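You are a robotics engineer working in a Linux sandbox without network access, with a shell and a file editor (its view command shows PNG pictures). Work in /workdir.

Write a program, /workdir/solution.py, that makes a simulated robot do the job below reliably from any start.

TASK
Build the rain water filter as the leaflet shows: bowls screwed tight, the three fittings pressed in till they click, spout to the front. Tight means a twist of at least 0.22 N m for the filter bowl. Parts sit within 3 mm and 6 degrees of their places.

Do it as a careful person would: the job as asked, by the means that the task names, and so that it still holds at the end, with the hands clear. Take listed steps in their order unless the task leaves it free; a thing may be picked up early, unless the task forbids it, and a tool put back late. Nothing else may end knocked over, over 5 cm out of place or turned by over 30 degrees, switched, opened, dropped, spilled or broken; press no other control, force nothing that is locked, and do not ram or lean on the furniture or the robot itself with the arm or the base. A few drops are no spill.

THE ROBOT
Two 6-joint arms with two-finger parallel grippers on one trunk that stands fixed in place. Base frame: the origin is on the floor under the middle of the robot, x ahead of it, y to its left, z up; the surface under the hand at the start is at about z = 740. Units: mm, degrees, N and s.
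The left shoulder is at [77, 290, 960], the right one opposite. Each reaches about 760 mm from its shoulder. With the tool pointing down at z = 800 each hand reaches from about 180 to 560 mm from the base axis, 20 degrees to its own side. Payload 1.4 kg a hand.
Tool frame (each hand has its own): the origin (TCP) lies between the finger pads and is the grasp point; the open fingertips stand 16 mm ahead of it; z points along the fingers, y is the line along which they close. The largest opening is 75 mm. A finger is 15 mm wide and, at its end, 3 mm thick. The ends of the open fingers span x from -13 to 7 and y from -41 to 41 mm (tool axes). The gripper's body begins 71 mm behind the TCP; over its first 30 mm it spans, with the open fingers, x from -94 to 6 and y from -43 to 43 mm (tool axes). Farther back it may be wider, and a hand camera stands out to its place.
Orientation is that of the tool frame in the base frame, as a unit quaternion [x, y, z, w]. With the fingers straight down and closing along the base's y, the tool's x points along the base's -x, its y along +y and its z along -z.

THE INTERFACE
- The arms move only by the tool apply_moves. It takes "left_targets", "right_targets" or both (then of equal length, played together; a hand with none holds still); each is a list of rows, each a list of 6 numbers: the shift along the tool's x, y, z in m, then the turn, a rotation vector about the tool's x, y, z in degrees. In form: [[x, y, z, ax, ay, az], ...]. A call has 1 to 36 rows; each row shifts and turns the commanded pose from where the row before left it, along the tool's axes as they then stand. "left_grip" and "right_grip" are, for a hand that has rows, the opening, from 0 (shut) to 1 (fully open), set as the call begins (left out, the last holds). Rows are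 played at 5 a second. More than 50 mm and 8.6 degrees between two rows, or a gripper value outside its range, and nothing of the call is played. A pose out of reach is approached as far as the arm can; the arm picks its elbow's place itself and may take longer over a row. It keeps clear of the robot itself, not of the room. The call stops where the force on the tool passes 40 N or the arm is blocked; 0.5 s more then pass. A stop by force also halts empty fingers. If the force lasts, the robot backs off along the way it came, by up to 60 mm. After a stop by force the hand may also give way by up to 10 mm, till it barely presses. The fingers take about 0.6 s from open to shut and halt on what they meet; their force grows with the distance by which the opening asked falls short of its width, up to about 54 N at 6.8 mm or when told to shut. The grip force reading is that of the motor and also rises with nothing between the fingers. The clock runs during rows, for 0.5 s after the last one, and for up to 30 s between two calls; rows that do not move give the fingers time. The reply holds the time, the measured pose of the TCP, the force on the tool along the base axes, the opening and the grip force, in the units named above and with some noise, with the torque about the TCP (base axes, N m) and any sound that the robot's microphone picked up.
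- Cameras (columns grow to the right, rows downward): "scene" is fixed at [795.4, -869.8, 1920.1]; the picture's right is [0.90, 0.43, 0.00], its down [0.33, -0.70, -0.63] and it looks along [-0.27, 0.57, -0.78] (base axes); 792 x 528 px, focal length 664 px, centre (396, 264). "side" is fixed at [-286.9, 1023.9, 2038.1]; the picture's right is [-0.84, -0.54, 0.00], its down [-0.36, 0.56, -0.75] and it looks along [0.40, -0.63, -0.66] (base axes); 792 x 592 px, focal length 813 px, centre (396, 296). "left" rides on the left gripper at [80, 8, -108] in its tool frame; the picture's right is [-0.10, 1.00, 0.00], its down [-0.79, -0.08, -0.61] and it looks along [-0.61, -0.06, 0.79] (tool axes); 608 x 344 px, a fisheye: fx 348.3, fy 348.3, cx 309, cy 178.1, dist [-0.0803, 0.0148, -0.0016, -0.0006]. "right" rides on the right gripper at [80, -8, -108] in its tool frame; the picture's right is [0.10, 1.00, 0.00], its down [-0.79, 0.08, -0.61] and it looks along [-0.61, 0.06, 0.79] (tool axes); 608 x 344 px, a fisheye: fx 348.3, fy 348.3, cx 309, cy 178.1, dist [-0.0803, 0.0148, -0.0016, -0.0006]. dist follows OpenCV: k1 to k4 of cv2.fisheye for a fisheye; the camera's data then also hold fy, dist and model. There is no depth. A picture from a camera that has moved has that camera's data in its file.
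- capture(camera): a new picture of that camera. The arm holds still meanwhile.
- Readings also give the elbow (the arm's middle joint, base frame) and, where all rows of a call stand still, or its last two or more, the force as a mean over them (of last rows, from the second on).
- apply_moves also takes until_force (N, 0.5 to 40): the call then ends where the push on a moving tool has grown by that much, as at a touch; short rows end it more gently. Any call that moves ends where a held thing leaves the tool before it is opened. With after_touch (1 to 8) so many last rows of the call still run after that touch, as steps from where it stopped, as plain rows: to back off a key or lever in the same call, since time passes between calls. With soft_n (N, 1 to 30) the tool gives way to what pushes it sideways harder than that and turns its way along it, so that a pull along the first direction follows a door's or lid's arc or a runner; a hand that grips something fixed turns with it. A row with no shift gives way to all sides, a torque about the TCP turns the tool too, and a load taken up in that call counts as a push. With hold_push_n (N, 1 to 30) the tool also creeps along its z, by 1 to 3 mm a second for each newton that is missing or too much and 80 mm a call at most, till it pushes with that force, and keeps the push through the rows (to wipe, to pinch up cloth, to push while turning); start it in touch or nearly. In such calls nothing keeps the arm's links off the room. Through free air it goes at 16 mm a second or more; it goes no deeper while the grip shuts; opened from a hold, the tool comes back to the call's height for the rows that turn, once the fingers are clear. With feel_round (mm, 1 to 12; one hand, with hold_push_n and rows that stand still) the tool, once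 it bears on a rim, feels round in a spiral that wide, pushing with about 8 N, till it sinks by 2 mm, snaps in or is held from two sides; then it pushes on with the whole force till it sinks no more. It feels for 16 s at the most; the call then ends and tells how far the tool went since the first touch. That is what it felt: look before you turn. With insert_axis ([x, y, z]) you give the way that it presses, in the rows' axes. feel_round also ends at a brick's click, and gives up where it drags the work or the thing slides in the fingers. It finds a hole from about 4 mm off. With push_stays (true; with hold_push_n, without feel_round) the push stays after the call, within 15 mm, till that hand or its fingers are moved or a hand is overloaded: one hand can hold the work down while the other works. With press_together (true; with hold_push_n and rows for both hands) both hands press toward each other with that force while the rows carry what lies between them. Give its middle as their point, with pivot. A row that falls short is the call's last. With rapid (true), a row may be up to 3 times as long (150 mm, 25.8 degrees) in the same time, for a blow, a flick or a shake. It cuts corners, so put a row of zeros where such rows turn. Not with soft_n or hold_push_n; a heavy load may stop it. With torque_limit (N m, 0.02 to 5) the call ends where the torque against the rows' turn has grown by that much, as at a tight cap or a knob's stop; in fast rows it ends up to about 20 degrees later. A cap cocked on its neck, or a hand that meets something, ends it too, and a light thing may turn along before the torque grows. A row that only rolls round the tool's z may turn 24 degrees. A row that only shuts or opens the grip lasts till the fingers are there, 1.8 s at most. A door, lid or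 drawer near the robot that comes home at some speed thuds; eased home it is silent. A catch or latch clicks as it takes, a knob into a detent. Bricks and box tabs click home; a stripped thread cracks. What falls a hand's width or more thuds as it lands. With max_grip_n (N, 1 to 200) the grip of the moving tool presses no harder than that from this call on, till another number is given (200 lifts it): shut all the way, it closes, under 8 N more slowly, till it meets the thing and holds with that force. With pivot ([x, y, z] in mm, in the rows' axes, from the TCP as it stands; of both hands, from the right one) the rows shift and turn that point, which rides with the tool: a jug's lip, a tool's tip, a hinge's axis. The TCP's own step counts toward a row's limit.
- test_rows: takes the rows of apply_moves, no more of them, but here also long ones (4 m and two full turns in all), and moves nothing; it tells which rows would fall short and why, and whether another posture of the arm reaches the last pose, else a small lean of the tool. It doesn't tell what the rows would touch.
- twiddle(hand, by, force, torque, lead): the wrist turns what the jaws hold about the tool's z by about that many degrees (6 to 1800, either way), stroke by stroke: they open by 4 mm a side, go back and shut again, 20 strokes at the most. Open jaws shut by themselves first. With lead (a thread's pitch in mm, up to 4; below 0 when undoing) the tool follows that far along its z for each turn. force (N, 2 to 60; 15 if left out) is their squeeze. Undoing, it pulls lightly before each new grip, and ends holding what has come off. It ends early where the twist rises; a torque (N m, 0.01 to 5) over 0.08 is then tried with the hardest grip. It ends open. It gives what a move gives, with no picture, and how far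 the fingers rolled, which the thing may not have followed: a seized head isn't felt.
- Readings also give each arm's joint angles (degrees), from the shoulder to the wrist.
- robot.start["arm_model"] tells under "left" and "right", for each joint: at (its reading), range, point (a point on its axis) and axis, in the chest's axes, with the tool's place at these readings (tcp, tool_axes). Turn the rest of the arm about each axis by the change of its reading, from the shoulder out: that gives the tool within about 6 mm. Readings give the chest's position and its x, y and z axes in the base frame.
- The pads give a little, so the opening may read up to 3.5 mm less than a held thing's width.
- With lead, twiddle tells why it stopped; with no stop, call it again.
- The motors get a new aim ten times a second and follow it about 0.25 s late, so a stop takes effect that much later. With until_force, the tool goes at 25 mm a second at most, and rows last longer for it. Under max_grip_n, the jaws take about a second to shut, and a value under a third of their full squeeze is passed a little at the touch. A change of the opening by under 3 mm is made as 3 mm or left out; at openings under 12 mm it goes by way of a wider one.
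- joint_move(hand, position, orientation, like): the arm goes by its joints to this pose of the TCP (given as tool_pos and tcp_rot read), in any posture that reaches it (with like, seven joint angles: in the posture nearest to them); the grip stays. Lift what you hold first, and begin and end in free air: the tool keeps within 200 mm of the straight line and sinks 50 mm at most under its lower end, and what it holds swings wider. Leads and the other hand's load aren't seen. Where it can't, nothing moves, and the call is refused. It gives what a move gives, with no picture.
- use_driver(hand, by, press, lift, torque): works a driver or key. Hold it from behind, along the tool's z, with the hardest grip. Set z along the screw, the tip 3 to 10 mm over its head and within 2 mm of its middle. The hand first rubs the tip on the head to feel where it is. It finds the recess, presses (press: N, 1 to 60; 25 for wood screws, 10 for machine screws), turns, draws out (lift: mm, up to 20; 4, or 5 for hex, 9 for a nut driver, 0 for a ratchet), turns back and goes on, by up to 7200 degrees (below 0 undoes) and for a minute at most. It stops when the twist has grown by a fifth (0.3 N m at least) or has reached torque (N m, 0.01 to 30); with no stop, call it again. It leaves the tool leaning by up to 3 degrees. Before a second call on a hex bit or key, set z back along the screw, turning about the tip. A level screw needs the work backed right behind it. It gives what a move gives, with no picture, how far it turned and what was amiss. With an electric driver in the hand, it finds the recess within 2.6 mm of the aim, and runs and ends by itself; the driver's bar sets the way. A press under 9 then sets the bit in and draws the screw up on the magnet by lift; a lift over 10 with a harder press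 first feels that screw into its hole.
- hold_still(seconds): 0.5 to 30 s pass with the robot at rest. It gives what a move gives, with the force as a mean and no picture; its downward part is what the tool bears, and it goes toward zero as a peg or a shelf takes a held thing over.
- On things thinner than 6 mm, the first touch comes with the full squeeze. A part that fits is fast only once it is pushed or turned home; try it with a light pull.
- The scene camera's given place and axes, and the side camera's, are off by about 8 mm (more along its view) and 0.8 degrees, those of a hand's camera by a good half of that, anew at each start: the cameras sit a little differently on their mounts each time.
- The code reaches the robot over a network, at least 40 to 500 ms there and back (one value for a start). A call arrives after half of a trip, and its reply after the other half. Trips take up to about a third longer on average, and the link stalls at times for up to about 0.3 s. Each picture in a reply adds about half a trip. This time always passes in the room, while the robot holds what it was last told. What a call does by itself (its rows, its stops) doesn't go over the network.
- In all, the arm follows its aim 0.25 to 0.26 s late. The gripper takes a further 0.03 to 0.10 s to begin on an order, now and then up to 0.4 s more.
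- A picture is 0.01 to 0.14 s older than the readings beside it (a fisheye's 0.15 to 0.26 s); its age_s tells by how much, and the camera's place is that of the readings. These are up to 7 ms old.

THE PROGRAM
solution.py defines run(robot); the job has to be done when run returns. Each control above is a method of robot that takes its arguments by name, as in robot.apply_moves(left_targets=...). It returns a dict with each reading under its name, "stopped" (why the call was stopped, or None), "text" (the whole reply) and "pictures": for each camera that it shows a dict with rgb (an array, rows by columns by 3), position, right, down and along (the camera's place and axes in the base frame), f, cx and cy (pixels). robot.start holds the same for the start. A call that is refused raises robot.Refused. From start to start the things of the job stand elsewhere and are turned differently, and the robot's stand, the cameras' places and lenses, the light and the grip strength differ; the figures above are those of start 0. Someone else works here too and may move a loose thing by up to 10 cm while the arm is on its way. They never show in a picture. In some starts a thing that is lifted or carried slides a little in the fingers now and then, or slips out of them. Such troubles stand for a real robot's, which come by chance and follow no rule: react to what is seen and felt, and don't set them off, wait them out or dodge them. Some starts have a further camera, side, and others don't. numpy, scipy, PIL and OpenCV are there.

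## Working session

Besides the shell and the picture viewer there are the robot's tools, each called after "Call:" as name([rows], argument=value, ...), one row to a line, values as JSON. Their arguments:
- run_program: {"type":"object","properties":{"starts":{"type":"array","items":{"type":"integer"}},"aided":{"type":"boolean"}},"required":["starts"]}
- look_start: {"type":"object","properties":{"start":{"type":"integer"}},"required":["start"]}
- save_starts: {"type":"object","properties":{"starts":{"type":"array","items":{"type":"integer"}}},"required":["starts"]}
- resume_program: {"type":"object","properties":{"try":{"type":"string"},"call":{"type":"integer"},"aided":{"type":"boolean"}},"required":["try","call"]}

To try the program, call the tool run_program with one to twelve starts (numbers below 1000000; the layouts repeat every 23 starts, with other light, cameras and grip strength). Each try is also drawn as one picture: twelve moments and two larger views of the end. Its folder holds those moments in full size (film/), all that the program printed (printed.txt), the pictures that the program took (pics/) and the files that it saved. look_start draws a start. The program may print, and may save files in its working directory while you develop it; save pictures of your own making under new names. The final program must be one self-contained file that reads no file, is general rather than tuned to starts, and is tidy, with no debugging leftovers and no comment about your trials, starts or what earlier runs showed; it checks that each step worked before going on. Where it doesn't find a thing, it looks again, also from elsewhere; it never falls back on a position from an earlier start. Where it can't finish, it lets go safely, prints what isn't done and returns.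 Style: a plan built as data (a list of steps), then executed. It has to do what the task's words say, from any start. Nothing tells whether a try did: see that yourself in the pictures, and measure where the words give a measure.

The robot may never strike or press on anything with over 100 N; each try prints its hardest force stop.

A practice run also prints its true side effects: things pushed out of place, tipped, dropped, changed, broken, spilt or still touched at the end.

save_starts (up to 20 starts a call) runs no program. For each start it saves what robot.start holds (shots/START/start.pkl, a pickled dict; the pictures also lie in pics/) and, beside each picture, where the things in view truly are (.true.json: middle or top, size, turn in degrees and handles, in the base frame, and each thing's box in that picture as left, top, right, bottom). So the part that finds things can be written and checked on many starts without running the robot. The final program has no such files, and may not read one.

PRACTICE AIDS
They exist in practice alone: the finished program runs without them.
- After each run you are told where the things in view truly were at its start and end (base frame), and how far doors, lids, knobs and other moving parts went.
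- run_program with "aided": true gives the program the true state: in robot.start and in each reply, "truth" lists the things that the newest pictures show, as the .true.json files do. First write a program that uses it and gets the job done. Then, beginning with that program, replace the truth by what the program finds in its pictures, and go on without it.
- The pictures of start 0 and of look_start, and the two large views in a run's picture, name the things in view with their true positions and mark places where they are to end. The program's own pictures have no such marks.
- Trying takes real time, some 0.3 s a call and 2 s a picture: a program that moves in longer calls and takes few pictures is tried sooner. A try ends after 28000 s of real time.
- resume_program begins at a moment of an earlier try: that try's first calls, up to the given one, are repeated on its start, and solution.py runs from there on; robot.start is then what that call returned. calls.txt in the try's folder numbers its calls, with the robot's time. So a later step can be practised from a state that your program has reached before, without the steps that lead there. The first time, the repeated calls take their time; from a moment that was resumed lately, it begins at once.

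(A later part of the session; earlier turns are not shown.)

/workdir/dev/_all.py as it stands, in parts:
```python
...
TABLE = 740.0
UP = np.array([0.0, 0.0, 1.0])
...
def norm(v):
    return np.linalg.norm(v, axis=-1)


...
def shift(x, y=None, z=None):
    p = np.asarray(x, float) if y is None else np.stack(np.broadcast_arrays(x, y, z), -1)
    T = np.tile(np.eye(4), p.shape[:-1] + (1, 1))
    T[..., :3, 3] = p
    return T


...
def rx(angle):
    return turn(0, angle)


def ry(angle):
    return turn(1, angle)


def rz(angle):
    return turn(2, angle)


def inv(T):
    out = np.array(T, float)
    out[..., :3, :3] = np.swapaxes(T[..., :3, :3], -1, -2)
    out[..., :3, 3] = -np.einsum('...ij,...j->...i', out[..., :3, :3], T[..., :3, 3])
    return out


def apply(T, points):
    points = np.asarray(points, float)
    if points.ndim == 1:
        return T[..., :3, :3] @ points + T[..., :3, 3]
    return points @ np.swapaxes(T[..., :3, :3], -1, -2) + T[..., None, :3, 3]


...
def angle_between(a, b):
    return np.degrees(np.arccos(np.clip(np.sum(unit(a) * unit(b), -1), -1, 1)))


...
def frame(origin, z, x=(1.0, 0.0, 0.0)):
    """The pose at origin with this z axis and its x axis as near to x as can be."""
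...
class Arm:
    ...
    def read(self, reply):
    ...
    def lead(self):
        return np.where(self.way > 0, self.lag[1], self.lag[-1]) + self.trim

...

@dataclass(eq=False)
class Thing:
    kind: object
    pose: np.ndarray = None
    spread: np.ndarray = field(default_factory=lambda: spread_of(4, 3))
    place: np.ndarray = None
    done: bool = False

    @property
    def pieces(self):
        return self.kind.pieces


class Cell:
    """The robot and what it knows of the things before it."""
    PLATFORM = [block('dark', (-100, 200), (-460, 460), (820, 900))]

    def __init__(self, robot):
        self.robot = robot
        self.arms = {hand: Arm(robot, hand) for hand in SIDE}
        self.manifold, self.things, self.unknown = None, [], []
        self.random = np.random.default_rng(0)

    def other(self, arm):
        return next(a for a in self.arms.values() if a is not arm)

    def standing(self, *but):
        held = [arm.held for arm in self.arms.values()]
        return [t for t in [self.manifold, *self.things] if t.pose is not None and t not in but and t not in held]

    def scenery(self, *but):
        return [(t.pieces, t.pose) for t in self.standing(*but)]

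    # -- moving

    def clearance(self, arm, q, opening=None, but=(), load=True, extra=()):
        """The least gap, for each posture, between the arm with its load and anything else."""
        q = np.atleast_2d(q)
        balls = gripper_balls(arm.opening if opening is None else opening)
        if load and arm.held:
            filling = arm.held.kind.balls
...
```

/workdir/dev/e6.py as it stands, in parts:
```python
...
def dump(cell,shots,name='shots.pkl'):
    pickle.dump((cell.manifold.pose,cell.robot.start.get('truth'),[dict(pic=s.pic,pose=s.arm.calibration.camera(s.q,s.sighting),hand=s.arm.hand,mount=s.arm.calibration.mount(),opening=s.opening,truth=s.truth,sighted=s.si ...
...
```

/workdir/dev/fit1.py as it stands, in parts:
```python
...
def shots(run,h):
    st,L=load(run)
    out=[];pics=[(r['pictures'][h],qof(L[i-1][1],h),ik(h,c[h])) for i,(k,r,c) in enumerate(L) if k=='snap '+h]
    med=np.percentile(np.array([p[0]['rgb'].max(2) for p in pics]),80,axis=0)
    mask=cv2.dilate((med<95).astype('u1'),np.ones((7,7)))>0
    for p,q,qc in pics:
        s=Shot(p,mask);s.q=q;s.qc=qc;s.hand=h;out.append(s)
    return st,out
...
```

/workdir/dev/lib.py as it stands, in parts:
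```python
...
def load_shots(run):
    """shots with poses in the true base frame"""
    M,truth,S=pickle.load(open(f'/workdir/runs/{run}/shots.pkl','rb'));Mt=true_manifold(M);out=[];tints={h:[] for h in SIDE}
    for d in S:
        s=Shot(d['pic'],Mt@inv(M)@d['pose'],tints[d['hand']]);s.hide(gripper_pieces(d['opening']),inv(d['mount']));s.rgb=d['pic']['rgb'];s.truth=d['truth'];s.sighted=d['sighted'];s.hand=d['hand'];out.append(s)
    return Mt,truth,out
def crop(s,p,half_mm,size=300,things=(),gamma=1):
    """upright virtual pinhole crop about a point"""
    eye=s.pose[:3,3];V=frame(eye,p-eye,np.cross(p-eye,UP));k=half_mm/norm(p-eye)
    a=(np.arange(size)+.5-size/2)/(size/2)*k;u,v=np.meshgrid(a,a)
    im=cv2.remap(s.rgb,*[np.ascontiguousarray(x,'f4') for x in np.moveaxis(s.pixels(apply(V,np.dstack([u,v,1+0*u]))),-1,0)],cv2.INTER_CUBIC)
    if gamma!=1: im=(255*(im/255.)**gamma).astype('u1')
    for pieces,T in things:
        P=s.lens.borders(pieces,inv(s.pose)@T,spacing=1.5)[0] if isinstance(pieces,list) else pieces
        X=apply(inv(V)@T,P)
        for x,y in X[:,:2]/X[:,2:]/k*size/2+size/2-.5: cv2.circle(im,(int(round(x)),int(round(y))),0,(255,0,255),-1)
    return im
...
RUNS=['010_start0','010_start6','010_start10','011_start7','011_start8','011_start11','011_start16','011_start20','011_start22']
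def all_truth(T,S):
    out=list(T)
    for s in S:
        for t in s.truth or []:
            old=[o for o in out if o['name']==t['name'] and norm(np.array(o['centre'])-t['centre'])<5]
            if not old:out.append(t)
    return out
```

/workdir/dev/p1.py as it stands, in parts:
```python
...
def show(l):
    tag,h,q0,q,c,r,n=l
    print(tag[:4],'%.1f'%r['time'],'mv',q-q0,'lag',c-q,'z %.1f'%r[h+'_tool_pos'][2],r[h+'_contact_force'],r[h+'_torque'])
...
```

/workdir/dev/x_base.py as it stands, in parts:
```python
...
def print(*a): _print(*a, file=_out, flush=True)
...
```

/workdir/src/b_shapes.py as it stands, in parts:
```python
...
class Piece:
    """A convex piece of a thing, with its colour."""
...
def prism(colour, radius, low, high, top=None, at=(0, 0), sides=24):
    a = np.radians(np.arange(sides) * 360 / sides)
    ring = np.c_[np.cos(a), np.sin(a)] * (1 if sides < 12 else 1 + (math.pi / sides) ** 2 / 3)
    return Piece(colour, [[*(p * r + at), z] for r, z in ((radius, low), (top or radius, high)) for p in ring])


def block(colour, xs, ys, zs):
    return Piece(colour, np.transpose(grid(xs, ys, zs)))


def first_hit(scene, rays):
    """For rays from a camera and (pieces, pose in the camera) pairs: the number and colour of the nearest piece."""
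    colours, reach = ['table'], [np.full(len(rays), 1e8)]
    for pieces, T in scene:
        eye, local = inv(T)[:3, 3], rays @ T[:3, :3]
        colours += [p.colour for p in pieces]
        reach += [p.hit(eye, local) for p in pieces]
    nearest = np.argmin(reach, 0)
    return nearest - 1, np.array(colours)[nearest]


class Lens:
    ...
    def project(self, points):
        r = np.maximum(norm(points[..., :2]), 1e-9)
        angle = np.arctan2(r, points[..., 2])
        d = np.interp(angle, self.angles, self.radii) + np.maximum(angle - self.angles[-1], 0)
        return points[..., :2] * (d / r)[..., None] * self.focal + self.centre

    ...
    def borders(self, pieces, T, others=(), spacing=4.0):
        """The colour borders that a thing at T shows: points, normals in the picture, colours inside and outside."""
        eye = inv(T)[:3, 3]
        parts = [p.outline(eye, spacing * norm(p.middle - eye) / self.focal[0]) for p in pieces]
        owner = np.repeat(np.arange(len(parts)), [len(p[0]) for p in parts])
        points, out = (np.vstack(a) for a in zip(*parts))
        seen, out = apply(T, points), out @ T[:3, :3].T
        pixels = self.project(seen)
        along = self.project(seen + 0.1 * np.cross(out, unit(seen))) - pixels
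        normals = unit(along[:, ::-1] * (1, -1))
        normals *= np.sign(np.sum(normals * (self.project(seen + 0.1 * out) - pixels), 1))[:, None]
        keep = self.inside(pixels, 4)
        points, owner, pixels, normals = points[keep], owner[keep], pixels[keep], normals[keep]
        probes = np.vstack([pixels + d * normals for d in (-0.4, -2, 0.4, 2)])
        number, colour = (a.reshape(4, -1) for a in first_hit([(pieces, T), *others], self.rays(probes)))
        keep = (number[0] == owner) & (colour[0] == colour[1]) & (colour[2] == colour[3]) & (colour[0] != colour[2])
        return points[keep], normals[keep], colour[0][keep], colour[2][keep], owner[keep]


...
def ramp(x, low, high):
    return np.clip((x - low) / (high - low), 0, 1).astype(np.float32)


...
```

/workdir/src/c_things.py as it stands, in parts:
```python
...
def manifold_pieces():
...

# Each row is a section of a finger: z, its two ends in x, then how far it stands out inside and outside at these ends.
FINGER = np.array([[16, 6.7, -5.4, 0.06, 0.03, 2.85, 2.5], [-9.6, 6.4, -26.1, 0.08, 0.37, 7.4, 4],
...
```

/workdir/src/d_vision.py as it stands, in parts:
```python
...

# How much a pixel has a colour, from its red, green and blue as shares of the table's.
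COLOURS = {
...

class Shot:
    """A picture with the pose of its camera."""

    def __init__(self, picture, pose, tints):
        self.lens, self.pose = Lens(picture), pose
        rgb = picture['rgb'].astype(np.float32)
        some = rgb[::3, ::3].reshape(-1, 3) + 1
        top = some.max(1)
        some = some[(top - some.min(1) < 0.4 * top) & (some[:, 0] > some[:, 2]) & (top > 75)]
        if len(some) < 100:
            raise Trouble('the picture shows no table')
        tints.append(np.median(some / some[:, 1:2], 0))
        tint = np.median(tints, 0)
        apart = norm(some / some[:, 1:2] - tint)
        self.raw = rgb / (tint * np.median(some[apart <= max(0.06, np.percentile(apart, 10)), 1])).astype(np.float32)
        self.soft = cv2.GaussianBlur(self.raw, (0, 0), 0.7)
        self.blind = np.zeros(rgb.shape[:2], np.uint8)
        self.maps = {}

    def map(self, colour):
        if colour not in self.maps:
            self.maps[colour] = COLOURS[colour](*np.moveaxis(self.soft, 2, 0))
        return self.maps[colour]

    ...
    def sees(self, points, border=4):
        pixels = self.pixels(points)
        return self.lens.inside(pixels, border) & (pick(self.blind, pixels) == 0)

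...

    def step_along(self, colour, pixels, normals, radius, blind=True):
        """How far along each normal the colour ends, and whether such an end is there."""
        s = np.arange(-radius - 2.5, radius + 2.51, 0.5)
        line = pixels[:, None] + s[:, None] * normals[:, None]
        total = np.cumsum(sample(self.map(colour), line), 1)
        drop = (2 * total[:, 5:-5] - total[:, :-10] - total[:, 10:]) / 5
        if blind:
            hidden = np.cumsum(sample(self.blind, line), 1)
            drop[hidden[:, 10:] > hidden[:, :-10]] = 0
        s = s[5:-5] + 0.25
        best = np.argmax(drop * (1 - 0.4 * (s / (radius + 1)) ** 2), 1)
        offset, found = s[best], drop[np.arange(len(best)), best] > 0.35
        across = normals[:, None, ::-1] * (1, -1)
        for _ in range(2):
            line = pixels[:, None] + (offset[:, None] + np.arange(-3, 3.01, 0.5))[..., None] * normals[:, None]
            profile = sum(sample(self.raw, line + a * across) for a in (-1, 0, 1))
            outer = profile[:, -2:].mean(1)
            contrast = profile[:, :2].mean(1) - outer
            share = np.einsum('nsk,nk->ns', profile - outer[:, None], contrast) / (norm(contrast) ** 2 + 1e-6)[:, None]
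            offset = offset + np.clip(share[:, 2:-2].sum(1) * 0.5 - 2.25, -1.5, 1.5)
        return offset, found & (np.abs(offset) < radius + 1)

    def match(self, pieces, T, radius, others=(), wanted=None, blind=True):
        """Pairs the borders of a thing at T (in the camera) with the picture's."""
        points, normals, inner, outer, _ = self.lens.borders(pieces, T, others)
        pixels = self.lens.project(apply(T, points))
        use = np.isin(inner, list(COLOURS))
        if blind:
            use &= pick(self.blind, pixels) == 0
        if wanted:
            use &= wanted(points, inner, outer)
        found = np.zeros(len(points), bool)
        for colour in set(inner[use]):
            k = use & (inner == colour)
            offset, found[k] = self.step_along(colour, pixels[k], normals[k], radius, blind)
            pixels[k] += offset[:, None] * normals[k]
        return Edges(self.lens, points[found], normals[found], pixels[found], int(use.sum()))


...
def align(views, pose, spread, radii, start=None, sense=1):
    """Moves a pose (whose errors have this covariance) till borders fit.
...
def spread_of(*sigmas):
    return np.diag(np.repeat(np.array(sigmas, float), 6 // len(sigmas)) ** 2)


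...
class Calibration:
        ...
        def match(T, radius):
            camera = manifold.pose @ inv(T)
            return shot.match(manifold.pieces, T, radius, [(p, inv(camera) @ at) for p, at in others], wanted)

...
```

View /workdir/v/a.png

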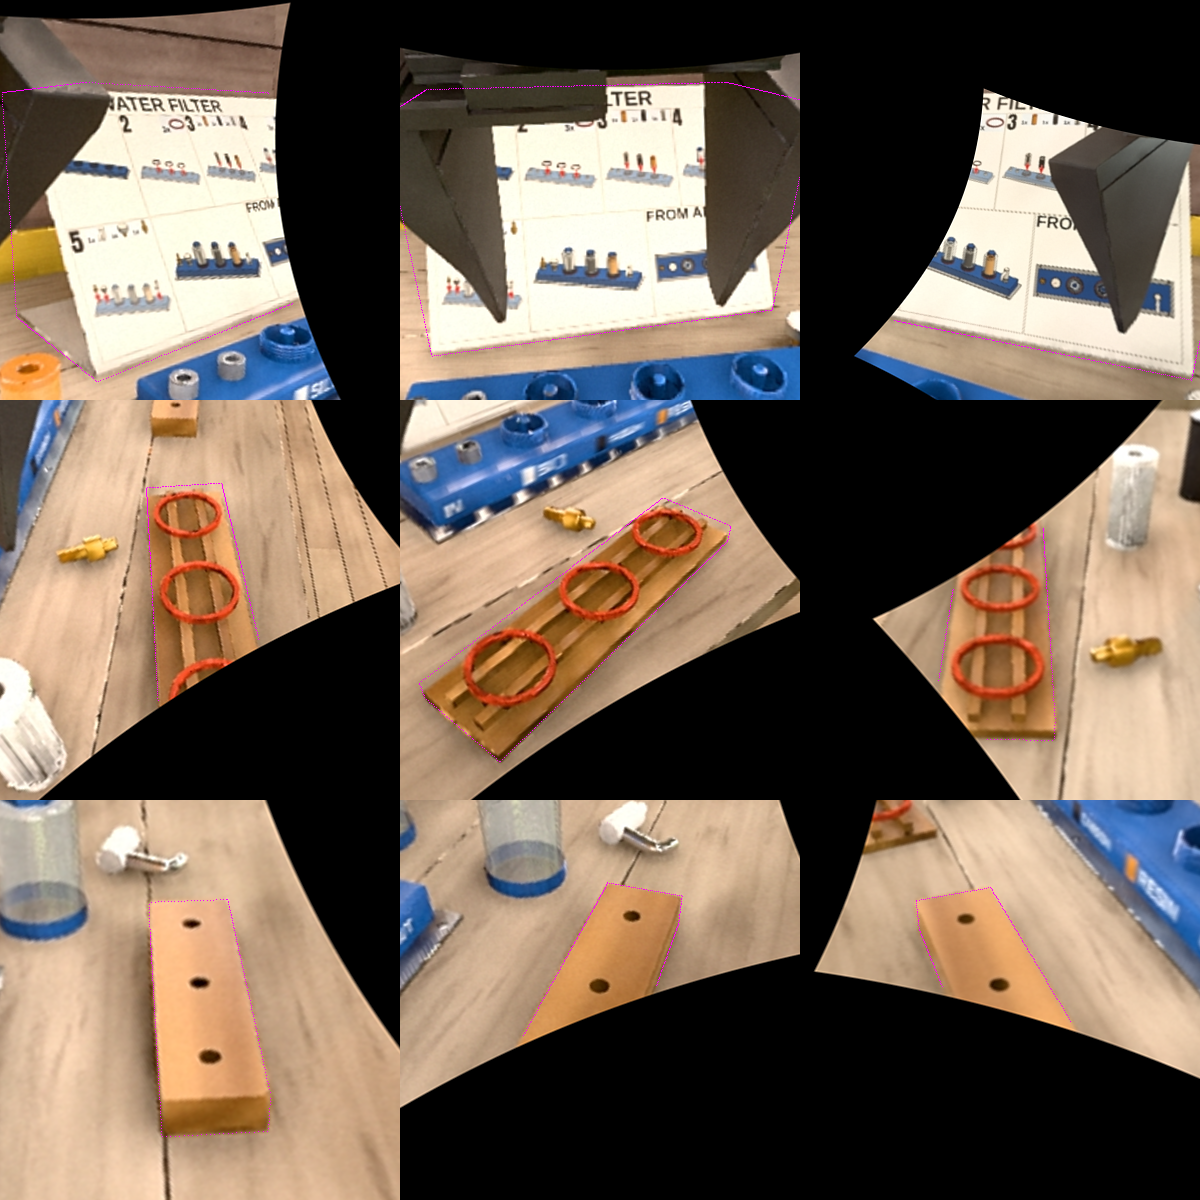

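```bash
cd /workdir; python3 - <<'EOF'
import re
p='/workdir/src/b_shapes.py';s=open(p).read()
s=s.replace('''def first_hit(scene, rays):
    """For rays from a camera and (pieces, pose in the camera) pairs: the number and colour of the nearest piece."""''','''def bar(colour, radius, a, b):
    return Piece(colour, apply(frame(a, np.subtract(b, a), (0, 1, 0)), prism(colour, radius, 0, math.dist(a, b), sides=12).points))


def hoop(colour, radius, cord, count=18):
    section = apply(shift(radius * (1 + (math.pi / count) ** 2 / 3), 0, cord) @ ry(np.arange(0.0, 360, 45)), (1.03 * cord, 0, 0))
    return [Piece(colour, np.vstack(apply(rz(360 / count * np.array([k, k + 1])), section))) for k in range(count)]


def first_hit(scene, rays):
    """For rays from a camera and (pieces, pose in the camera) pairs: number, colour and distance of the nearest piece."""''')
s=s.replace("return nearest - 1, np.array(colours)[nearest]","return nearest - 1, np.array(colours)[nearest], np.min(reach, 0)")
s=s.replace("number, colour = (a.reshape","number, colour, _ = (a.reshape")
s=s.replace("return points[keep], normals[keep], colour[0][keep], colour[2][keep], owner[keep]","return points[keep], normals[keep], colour[0][keep], colour[2][keep]")
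open(p,'w').write(s)

p='/workdir/src/c_things.py';s=open(p).read()
s=s.replace('''# Each row is a section''','''@dataclass(eq=False)
class Kind:
    """A sort of thing. Its origin is the middle of its foot, and z is its axis.

    Each rest is a way of standing or lying, with the heights at which a level slice shows it best.
    """
    name: str
    pieces: list
    rests: list = ()
    round: bool = True

    def __post_init__(self):
        points = np.vstack([np.linspace(p.points[a], p.points[b], int(math.dist(p.points[a], p.points[b]) / 8) + 2)
                            for p in self.pieces for a, b in p.edges[:, :2]])
        self.skin = points[np.unique(np.round(points / 7), axis=0, return_index=True)[1]]
        self.corners = np.vstack([p.points for p in self.pieces])
        self.middle = (points.min(0) + points.max(0)) / 2
        self.radius = norm(points - self.middle).max()

    def resting(self, turned, on=0.0):
        """The pose for this turn, with the middle over the origin and the lowest point at a height over the table."""
        middle = apply(turned, self.middle)
        return shift(-middle[0], -middle[1], TABLE + on - apply(turned, self.corners)[:, 2].min()) @ turned


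UPRIGHT = np.eye(4)


def cartridge(name, colour):
    return Kind(name, [prism(colour, 17.8, 0, 82), prism('bore', 6.5, 82, 82.05, sides=12)],
                [(UPRIGHT, 0, (75,)), (ry(90.0), 0, (18,))])


MANIFOLD = Kind('manifold', manifold_pieces(), round=False)
LEAFLET = Kind('leaflet', [Piece('white', [[x + d, y, z] for x, z in ((-96.5, 0), (88, 265)) for y in (-210, 210) for d in (0, 30)])],
               [(UPRIGHT, 0, (12,))], round=False)
SEAL_REST = Kind('seal rest', [block('wood', (-35, 35), (-135, 135), (0, 8)), block('wood', (-15, -9), (-125, 125), (8, 16)),
                               block('wood', (9, 15), (-125, 125), (8, 16))], [(UPRIGHT, 0, (6,))], round=False)
HOLDER = Kind('fittings holder', [block('wood', (-25, 25), (-95, 95), (0, 22))], [(UPRIGHT, 0, (18,))], round=False)
SEAL = Kind('seal', hoop('red', 26.25, 2.75), [(UPRIGHT, 16, (18,)), (UPRIGHT, 0, (3,))])
CARTRIDGES = {'white': cartridge('pleated cartridge', 'white'), 'black': cartridge('carbon cartridge', 'black'),
              'orange': cartridge('resin cartridge', 'orange')}
BOWL = Kind('bowl', [prism('blue', 29, 0, 12), prism('glass', 27.5, 12, 78), prism('glass', 27.5, 78, 87, top=19),
                     prism('blue', 15.8, 87, 99)], [(UPRIGHT, 0, (6, 93)), (ry(90.0), 0, (28, 55))])
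HOSE_TAIL = Kind('hose tail', [prism('brass', 4.75, 0, 12), prism('brass', 10, 12, 26), prism('brass', 6, 26, 48)],
                 [(ry(90.0), 0, (12,)), (UPRIGHT, 0, (18, 40))])
GAUGE = Kind('gauge', [prism('brass', 4.75, 0, 12), prism('brass', 7.5, 12, 26), prism('steel', 18, 26, 40),
                       prism('white', 16, 40, 40.05)],
             [(UPRIGHT, 0, (40,)), (ry(180.0), 0, (18, 34)), (ry(155.0), 0, (28, 40)), (ry(60.0), 0, (6, 12))])
SPOUT = Kind('spout', [prism('white', 5, 0, 12), prism('white', 10.5, 12, 52), bar('chrome', 4.5, (10, 0, 44), (43, 0, 44)),
                       bar('chrome', 4.5, (42, 0, 45), (48.5, 0, 38)), bar('chrome', 4.5, (48, 0, 40), (48, 0, 26))],
             [(UPRIGHT, 10, (55,)), (UPRIGHT, 0, (40,)), (rx(90.0), 0, (12,)), (rx(-90.0), 0, (12,))], round=False)


# Each row is a section''')
open(p,'w').write(s)

p='/workdir/src/d_vision.py';s=open(p).read()
a=s.index("# How much a pixel");b=s.index("class Shot")
s=s[:a]+'''def lead(a, b):
    return (a - b) / (a + b + 0.03)


def hue(r, g, b):
    return (r - g) / np.maximum(r - b, 0.02)


def oddness(r, g, b):
    """How much a pixel differs from those around it, as on a mirror."""
    grey = np.log(r + g + b + 0.2)
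    around = cv2.medianBlur(np.clip(grey * 60 + 100, 0, 255).astype(np.uint8), 51) / 60 - 100 / 60
    return np.maximum(np.abs(grey - around), 1.5 * cv2.morphologyEx(grey, cv2.MORPH_GRADIENT, np.ones((2, 2))))


# How much a pixel has a colour, from its red, green and blue as shares of the table's.
COLOURS = {
    'blue': lambda r, g, b: ramp(lead(b, r), 0.32, 0.5),
    'grey': lambda r, g, b: ramp(lead(b, r), 0.5, 0.32) * ramp(g, 0.26, 0.52),
    'hole': lambda r, g, b: ramp(g, 0.58, 0.35),
    'dark': lambda r, g, b: ramp(np.maximum(r, b), 0.75, 0.45),
    'black': lambda r, g, b: ramp(np.maximum(r, b), 0.6, 0.36),
    'white': lambda r, g, b: ramp(lead(b, r), 0.02, 0.07) * ramp(lead(b, r), 0.3, 0.2) * ramp(g, 0.45, 0.75),
    'red': lambda r, g, b: ramp(lead(r, g), 0.2, 0.33) * ramp(r, 0.2, 0.35),
    'orange': lambda r, g, b: ramp(lead(r, b), 0.2, 0.4) * ramp(hue(r, g, b), 0.6, 0.48) * ramp(r, 0.55, 0.9),
    'brass': lambda r, g, b: ramp(lead(r, b), 0.14, 0.3) * ramp(hue(r, g, b), 0.38, 0.28) * ramp(r, 0.2, 0.4),
    'wood': lambda r, g, b: ramp(lead(r, b), 0.08, 0.2) * ramp(hue(r, g, b), 0.2, 0.3) * ramp(r, 0.15, 0.3),
    'chrome': lambda r, g, b: ramp(cv2.GaussianBlur(oddness(r, g, b), (0, 0), 1), 0.1, 0.25),
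}


'''+s[b:]
s=s.replace("        self.maps = {}\n","        self.maps, self.covers = {}, {}\n")
s=s.replace('''        points, normals, inner, outer, _ = self.lens.borders(pieces, T, others)
        pixels = self.lens.project(apply(T, points))
''','''        points, normals, inner, outer = self.lens.borders(pieces, T, others)
        pixels = self.lens.project(apply(T, points))
        flip = ~np.isin(inner, list(COLOURS)) & np.isin(outer, [p.colour for p in pieces]) & (wanted is None)
        inner, normals = np.where(flip, outer, inner), np.where(flip[:, None], -normals, normals)
''')
s=s.replace('''    def step_along(self''','''    def cover(self, scenery):
        """For each pixel, the height and the colour of the known thing that it shows."""
        step = 4
        pixels = np.dstack(np.meshgrid(*[np.arange(1.5, n, step) for n in self.lens.size]))
        rays = self.lens.rays(pixels.reshape(-1, 2))
        reach, colours = np.full(len(rays), 1e7), np.full(len(rays), 'table', 'U8')
        for pieces, T in scenery:
            key = (id(pieces), T.tobytes())
            if key not in self.covers:
                _, colour, distance = first_hit([(pieces, inv(self.pose) @ T)], rays)
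                where = np.nonzero(distance < 1e7)[0]
                self.covers[key] = (where, colour[where], distance[where])
            where, colour, distance = self.covers[key]
            nearer = distance < reach[where]
            reach[where[nearer]], colours[where[nearer]] = distance[nearer], colour[nearer]
        heights = np.where(reach < 1e7, self.pose[2, 3] + reach * (rays @ self.pose[2, :3]), 0)
        return heights.reshape(pixels.shape[:2]), colours.reshape(pixels.shape[:2])

    def usable(self, colour, height, cover):
        """The pixels that tell whether something of this colour is at this height."""
        heights, colours = cover
        free = (colours == 'table') | ((heights < height) & np.isin(colours, ('wood', 'blue')) & (colours != colour))
        free = cv2.resize(free.astype(np.uint8), None, fx=4, fy=4, interpolation=cv2.INTER_NEAREST)
        return (cv2.erode(free, np.ones((5, 5), np.uint8))[:len(self.blind), :self.blind.shape[1]] > self.blind).astype(np.float32)

    def step_along(self''')
open(p,'w').write(s)
EOF
cat > src/dz_search.py <<'EOF'


# ---------------------------------------------------------------- finding things

CELL = 3.0


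class Search:
    """Looks for things in a rectangle of the table, in level slices through what the pictures show."""

    def __init__(self, shots, low, high):
        self.shots = shots
        self.xs, self.ys = (np.arange(a, b, CELL) for a, b in zip(low, high))
        self.projections = {}

    def projection(self, height):
        if height not in self.projections:
            points = np.stack(np.broadcast_arrays(self.xs[None], self.ys[:, None], height), -1).astype(np.float32)
            self.projections = {height: []}
            for shot in self.shots:
                coarse = apply(inv(shot.pose), cv2.resize(points, None, fx=0.25, fy=0.25, interpolation=cv2.INTER_AREA))
                weight = np.clip(300 / norm(coarse), 0, 1.5) ** 2 * (norm(coarse) < 750)
                fine = cv2.resize(np.dstack([shot.lens.project(coarse), weight]).astype(np.float32), points.shape[1::-1])
                self.projections[height].append((fine[..., :2].copy(), fine[..., 2]))
        return self.projections[height]

    def slice(self, colour, height, covers):
        """How well the pictures agree that each place at this height has the colour."""
        total, weights = 0.0, 0.12
        for shot, cover, (pixels, weight) in zip(self.shots, covers, self.projection(height)):
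            usable = shot.usable(colour, height, cover)
            total = total + weight * cv2.remap(shot.map(colour) * usable, pixels, None, cv2.INTER_LINEAR)
            weights = weights + weight * cv2.remap(usable, pixels, None, cv2.INTER_LINEAR)
        return (total / weights) ** 2

    def guesses(self, kind, scenery, count):
        """The poses whose sections fit the slices best."""
        covers = [shot.cover(scenery) for shot in self.shots]
        half = int(kind.radius / CELL) + 4
        offsets = np.dstack(np.meshgrid(*2 * [np.arange(-half, half + 1) * CELL]))
        slices, peaks = {}, []
        for turned, on, heights in kind.rests:
            symmetric = kind.round and abs(turned[2, 2]) > 0.999
            yaws = [0.0] if symmetric else np.arange(-24, 25, 3.0) if kind.radius > 90 else np.arange(0, 360, 10.0)
            for yaw in yaws:
                pose, fit, area = rz(yaw) @ kind.resting(turned, on), 0, 0
                for height in np.add(heights, TABLE):
                    points = apply(inv(pose), np.dstack([offsets, np.full(offsets.shape[:2], height)]))
                    for colour, section in sections(kind, points).items():
                        if (colour, height) not in slices:
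                            slices[colour, height] = self.slice(colour, height, covers)
                        around = cv2.dilate(section, np.ones((5, 5))) - section
                        shape = section / section.sum() - around / around.sum()
                        share = 0.5 if colour == 'chrome' else 1
                        fit = fit + share * cv2.filter2D(slices[colour, height], -1, shape, borderType=cv2.BORDER_CONSTANT)
                        area += share
                fit = fit / area
                for row, column in zip(*np.nonzero((fit == cv2.dilate(fit, np.ones((9, 9)))) & (fit > max(0.1, fit.max() / 3)))):
                    peaks.append((fit[row, column], shift(self.xs[column], self.ys[row], 0) @ pose))
        chosen = []
        for fit, pose in sorted(peaks, key=lambda peak: -peak[0]):
            if len(chosen) < count and not any(alike(kind, pose, other, 14, 22) for _, other in chosen):
                chosen.append((fit, pose))
        return chosen


def sections(kind, points):
    """For each colour that can be told, which of the points lie in a piece of it."""
    out = {}
    for piece in kind.pieces:
        low, high = piece.points.min(0) - 0.5, piece.points.max(0) + 0.5
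        inside = ((points > low) & (points < high)).all(-1)
        inside[inside] = (points[inside] @ piece.normals.T + piece.offsets).max(-1, initial=-1) < 0.5
        if piece.colour in COLOURS and inside.any():
            out[piece.colour] = np.maximum(out.get(piece.colour, 0), inside.astype(np.float32))
    return out


def apart(kind, a, b):
    """The distance and the angle between two poses of a thing."""
    angle = angle_between(a[..., :3, 2], b[..., :3, 2])
    if not kind.round:
        angle = np.maximum(angle, angle_between(a[..., :3, 0], b[..., :3, 0]))
    return norm(apply(a, kind.middle) - apply(b, kind.middle)), angle


def alike(kind, a, b, distance, angle):
    far, turned = apart(kind, a, b)
    return far < distance and turned < angle


def level_spread(pose, sideways, upward, lean, turn):
    """The covariance, in a thing's own axes, of errors that are given in the room's."""
    R = np.kron(np.eye(2), pose[:3, :3])
    return R.T @ spread_of(sideways, sideways, upward, lean, lean, turn) @ R


@dataclass
class Fit:
    pose: np.ndarray
    spread: np.ndarray
    agreeing: int
    expected: int

    @property
    def share(self):
        return self.agreeing / (self.expected + 8)


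def fit_thing(kind, pose, spread, shots, scenery, radii=(7, 4, 2.5, 2.5)):
    """Fits a thing's borders to those in the pictures, from a pose whose errors have this covariance."""
    def view(shot):
        camera = inv(shot.pose)
        others = [(pieces, camera @ T) for pieces, T in scenery]
        scale = shot.lens.focal[0] / norm(apply(camera @ pose, kind.middle))
        return (lambda P: (camera @ P, camera @ P),
                lambda T, radius: shot.match(kind.pieces, T, max(2.0, radius * min(scale, 2.5)), others))
    best, H, _, agreeing, expected = align([view(shot) for shot in shots], pose, spread, radii)
    return Fit(best, np.linalg.inv(H + np.linalg.inv(spread)), agreeing, expected)


def best_views(kind, pose, shots, count=4):
    """The pictures that show a thing largest, from different sides."""
    points, middle = apply(pose, kind.skin[::4]), apply(pose, kind.middle)
    eyes = np.array([shot.pose[:3, 3] for shot in shots]) - middle
    worth = np.array([shot.sees(points).mean() for shot in shots]) ** 2 / norm(eyes)
    chosen = []
    while len(chosen) < count and worth.max() > 1e-4:
        chosen.append(shots[worth.argmax()])
        worth = worth * np.clip(angle_between(eyes, eyes[worth.argmax()]) / 30, 0.3, 1) * (worth < worth.max())
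    return chosen
EOF
sed -i 's/P=s.lens.borders(pieces,inv(s.pose)@T,spacing=1.5)\[0\]/P=s.lens.borders(pieces,inv(s.pose)@T,spacing=2.5)[0]/' dev/lib.py
cat > dev/t10.py <<'EOF'
exec(open('/workdir/dev/lib.py').read())
import time
NAMES={'seal':'rubber seal','bowl':'filter bowl','gauge':'pressure gauge','spout':'outlet spout'}
out={}
for r in [RUNS[int(a)] for a in sys.argv[1:]]:
    M,T,S=load_shots(r);T=all_truth(T,S);scen=[(MANIFOLD.pieces,M)];print(r,len(S));found=[]
    se=Search(S,(M[0,3]-330,M[1,3]-640),(M[0,3]+390,M[1,3]+640))
    for kind,n in [(LEAFLET,1),(BOWL,3),*[(k,1) for k in CARTRIDGES.values()],(SEAL_REST,1),(HOLDER,1),(SEAL,3),(HOSE_TAIL,1),(GAUGE,1),(SPOUT,1)]:
        t0=time.time();G=se.guesses(kind,scen,n+3);t1=time.time();F=[]
        for sc,P in G:
            V=best_views(kind,P,S)
            if V:F.append((fit_thing(kind,P,level_spread(P,5,2,4,10),V,scen),sc))
        F.sort(key=lambda f:-f[0].share-f[1]);txt=''
        got=[]
        for f,sc in F:
            c=apply(f.pose,kind.middle);tr=min([t for t in T if t['name']==NAMES.get(kind.name,kind.name)],key=lambda t:norm(c-t['centre']))
            take=len(got)<n and not any(alike(kind,f.pose,g,30,999) for g in got)
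            if take:got.append(f.pose)
            txt+=' |%s%.2f %.2f/%d '%('*' if take else '',sc,f.share,f.expected)+(str(np.round(c-tr['centre'],1))+' t%d/%d'%(angle_between(f.pose[:3,2],UP),tr['tilt']) if take else 'd%d'%norm(c-tr['centre']))
        print(' ',kind.name[:8].ljust(8),'%.1f %.1f'%(t1-t0,time.time()-t1),txt)
        scen+=[(kind.pieces,g) for g in got];found+=[(kind.name,g) for g in got]
    pickle.dump(found,open(f'/workdir/runs/{r}/found.pkl','wb'))
EOF
export OMP_NUM_THREADS=1 OPENBLAS_NUM_THREADS=1; python3 dev/t10.py 0 2
```

```text
010_start0 32
  leaflet  0.9 0.3  |*0.40 0.44/676 [-14.9   1.   -3.2] t5/0 |0.25 0.06/624 d65 |0.22 0.06/629 d83 |0.22 0.04/578 d169
  bowl     1.7 0.5  |*0.37 0.75/252 [-0.6 -0.1  1.6] t2/0 |*0.39 0.51/239 [ 0.5 -2.5  0.9] t2/0 |*0.27 0.59/313 [-1.3 -0.1  1. ] t90/91 |0.19 0.30/294 d89 |0.15 0.19/252 d88 |0.17 0.10/272 d87
  pleated  0.9 0.3  |*0.49 0.73/348 [0.5 0.3 0.7] t1/0 |0.36 0.13/339 d28 |0.36 0.12/309 d24 |0.35 0.10/343 d27
  carbon c 0.9 0.3  |*0.60 0.73/277 [-1.2  1.1 -1. ] t0/0 |0.43 0.21/230 d32 |0.43 0.19/254 d32 |0.38 0.11/212 d26
  resin ca 0.9 0.2  |*0.48 0.85/327 [-0.3  0.1 -1. ] t0/0 |0.38 0.16/256 d27 |0.38 0.15/231 d19 |0.36 0.16/249 d30
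  seal res 0.5 0.4  |*0.68 0.80/557 [ 0.7 -0.6 -2.4] t0/0 |0.49 0.17/679 d291 |0.34 0.29/597 d133 |0.34 0.17/699 d253
  fittings 0.4 0.3  |*0.47 0.61/545 [-3.9 10.4 -1. ] t0/0 |0.24 0.07/551 d1 |0.18 0.09/416 d75 |0.19 0.06/440 d52
  seal     0.4 0.3  |*0.70 0.77/337 [ 0.2  0.  -0.8] t2/0 |*0.73 0.72/348 [-0.2  0.  -0.3] t1/0 |*0.71 0.73/306 [ 0.1 -0.5 -1.7] t1/0
  hose tai 1.3 0.4  |*0.62 0.63/164 [ 0.1  0.1 -0.4] t89/90 |0.58 0.35/154 d0 |0.36 0.23/146 d9 |0.36 0.16/157 d2
  gauge    3.1 0.4  |*0.40 0.39/153 [-0.1 -0.7  1.6] t4/0 |0.44 0.23/114 d313 |0.37 0.07/34 d339 |0.37 0.00/35 d339
  spout    4.0 0.5  |*0.56 0.55/306 [-0.1  0.1 -0.9] t4/4 |0.43 0.52/300 d20 |0.44 0.42/315 d41 |0.43 0.41/315 d39
010_start10 31
  leaflet  0.7 0.3  |*0.36 0.46/626 [-12.5  -2.5  -3. ] t4/0 |0.16 0.57/575 d12 |0.16 0.05/549 d148 |0.14 0.04/558 d161
  bowl     1.6 0.5  |*0.38 0.76/235 [-1.3  0.   2. ] t3/0 |*0.35 0.55/300 [-86.2  -1.8   1.6] t89/91 |*0.36 0.49/305 [ 0.3 -0.1 -0.1] t91/91 |0.23 0.54/302 d86 |0.30 0.41/313 d84 |0.33 0.17/347 d17
  pleated  0.8 0.3  |*0.60 0.74/385 [-0.6  1.2 -1.3] t0/0 |0.43 0.25/231 d851 |0.43 0.22/250 d850 |0.40 0.11/321 d31
  carbon c 0.8 0.2  |*0.51 0.78/240 [0.5 0.7 0.2] t0/0 |0.38 0.12/230 d24 |0.38 0.10/206 d24 |0.34 0.09/210 d24
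  resin ca 0.8 0.3  |*0.44 0.83/264 [-0.1  0.5 -0.8] t0/0 |0.37 0.14/236 d30 |0.37 0.13/230 d28 |0.34 0.16/241 d24
  seal res 0.5 0.5  |*0.75 0.65/599 [ 0.2  0.1 -0.6] t0/0 |0.45 0.43/544 d340 |0.45 0.42/551 d324 |0.44 0.42/565 d309
  fittings 0.4 0.3  |*0.43 0.81/494 [-0.5  0.1 -0.4] t0/0 |0.41 0.67/493 d2 |0.24 0.10/499 d13 |0.20 0.06/515 d56
  seal     0.4 0.4  |*0.74 0.78/286 [-0.2 -0.  -1.7] t1/0 |*0.76 0.72/385 [-0.4  0.6 -0.9] t1/0 |*0.69 0.74/311 [-0.2  0.5 -1. ] t0/0
  hose tai 1.3 0.4  |*0.57 0.65/179 [ 0.2 -0.4 -0.3] t87/90 |0.51 0.44/171 d9 |0.34 0.27/172 d11 |0.36 0.23/160 d102
  gauge    3.3 0.4  |*0.59 0.60/116 [0.  0.4 0.2] t156/155 |0.42 0.46/121 d0 |0.46 0.42/117 d1 |0.41 0.44/112 d1
  spout    4.0 0.4  |*0.58 0.53/300 [-0.4 -0.2  0.8] t92/90 |0.44 0.43/280 d42 |0.41 0.27/289 d19 |0.39 0.29/294 d42
```

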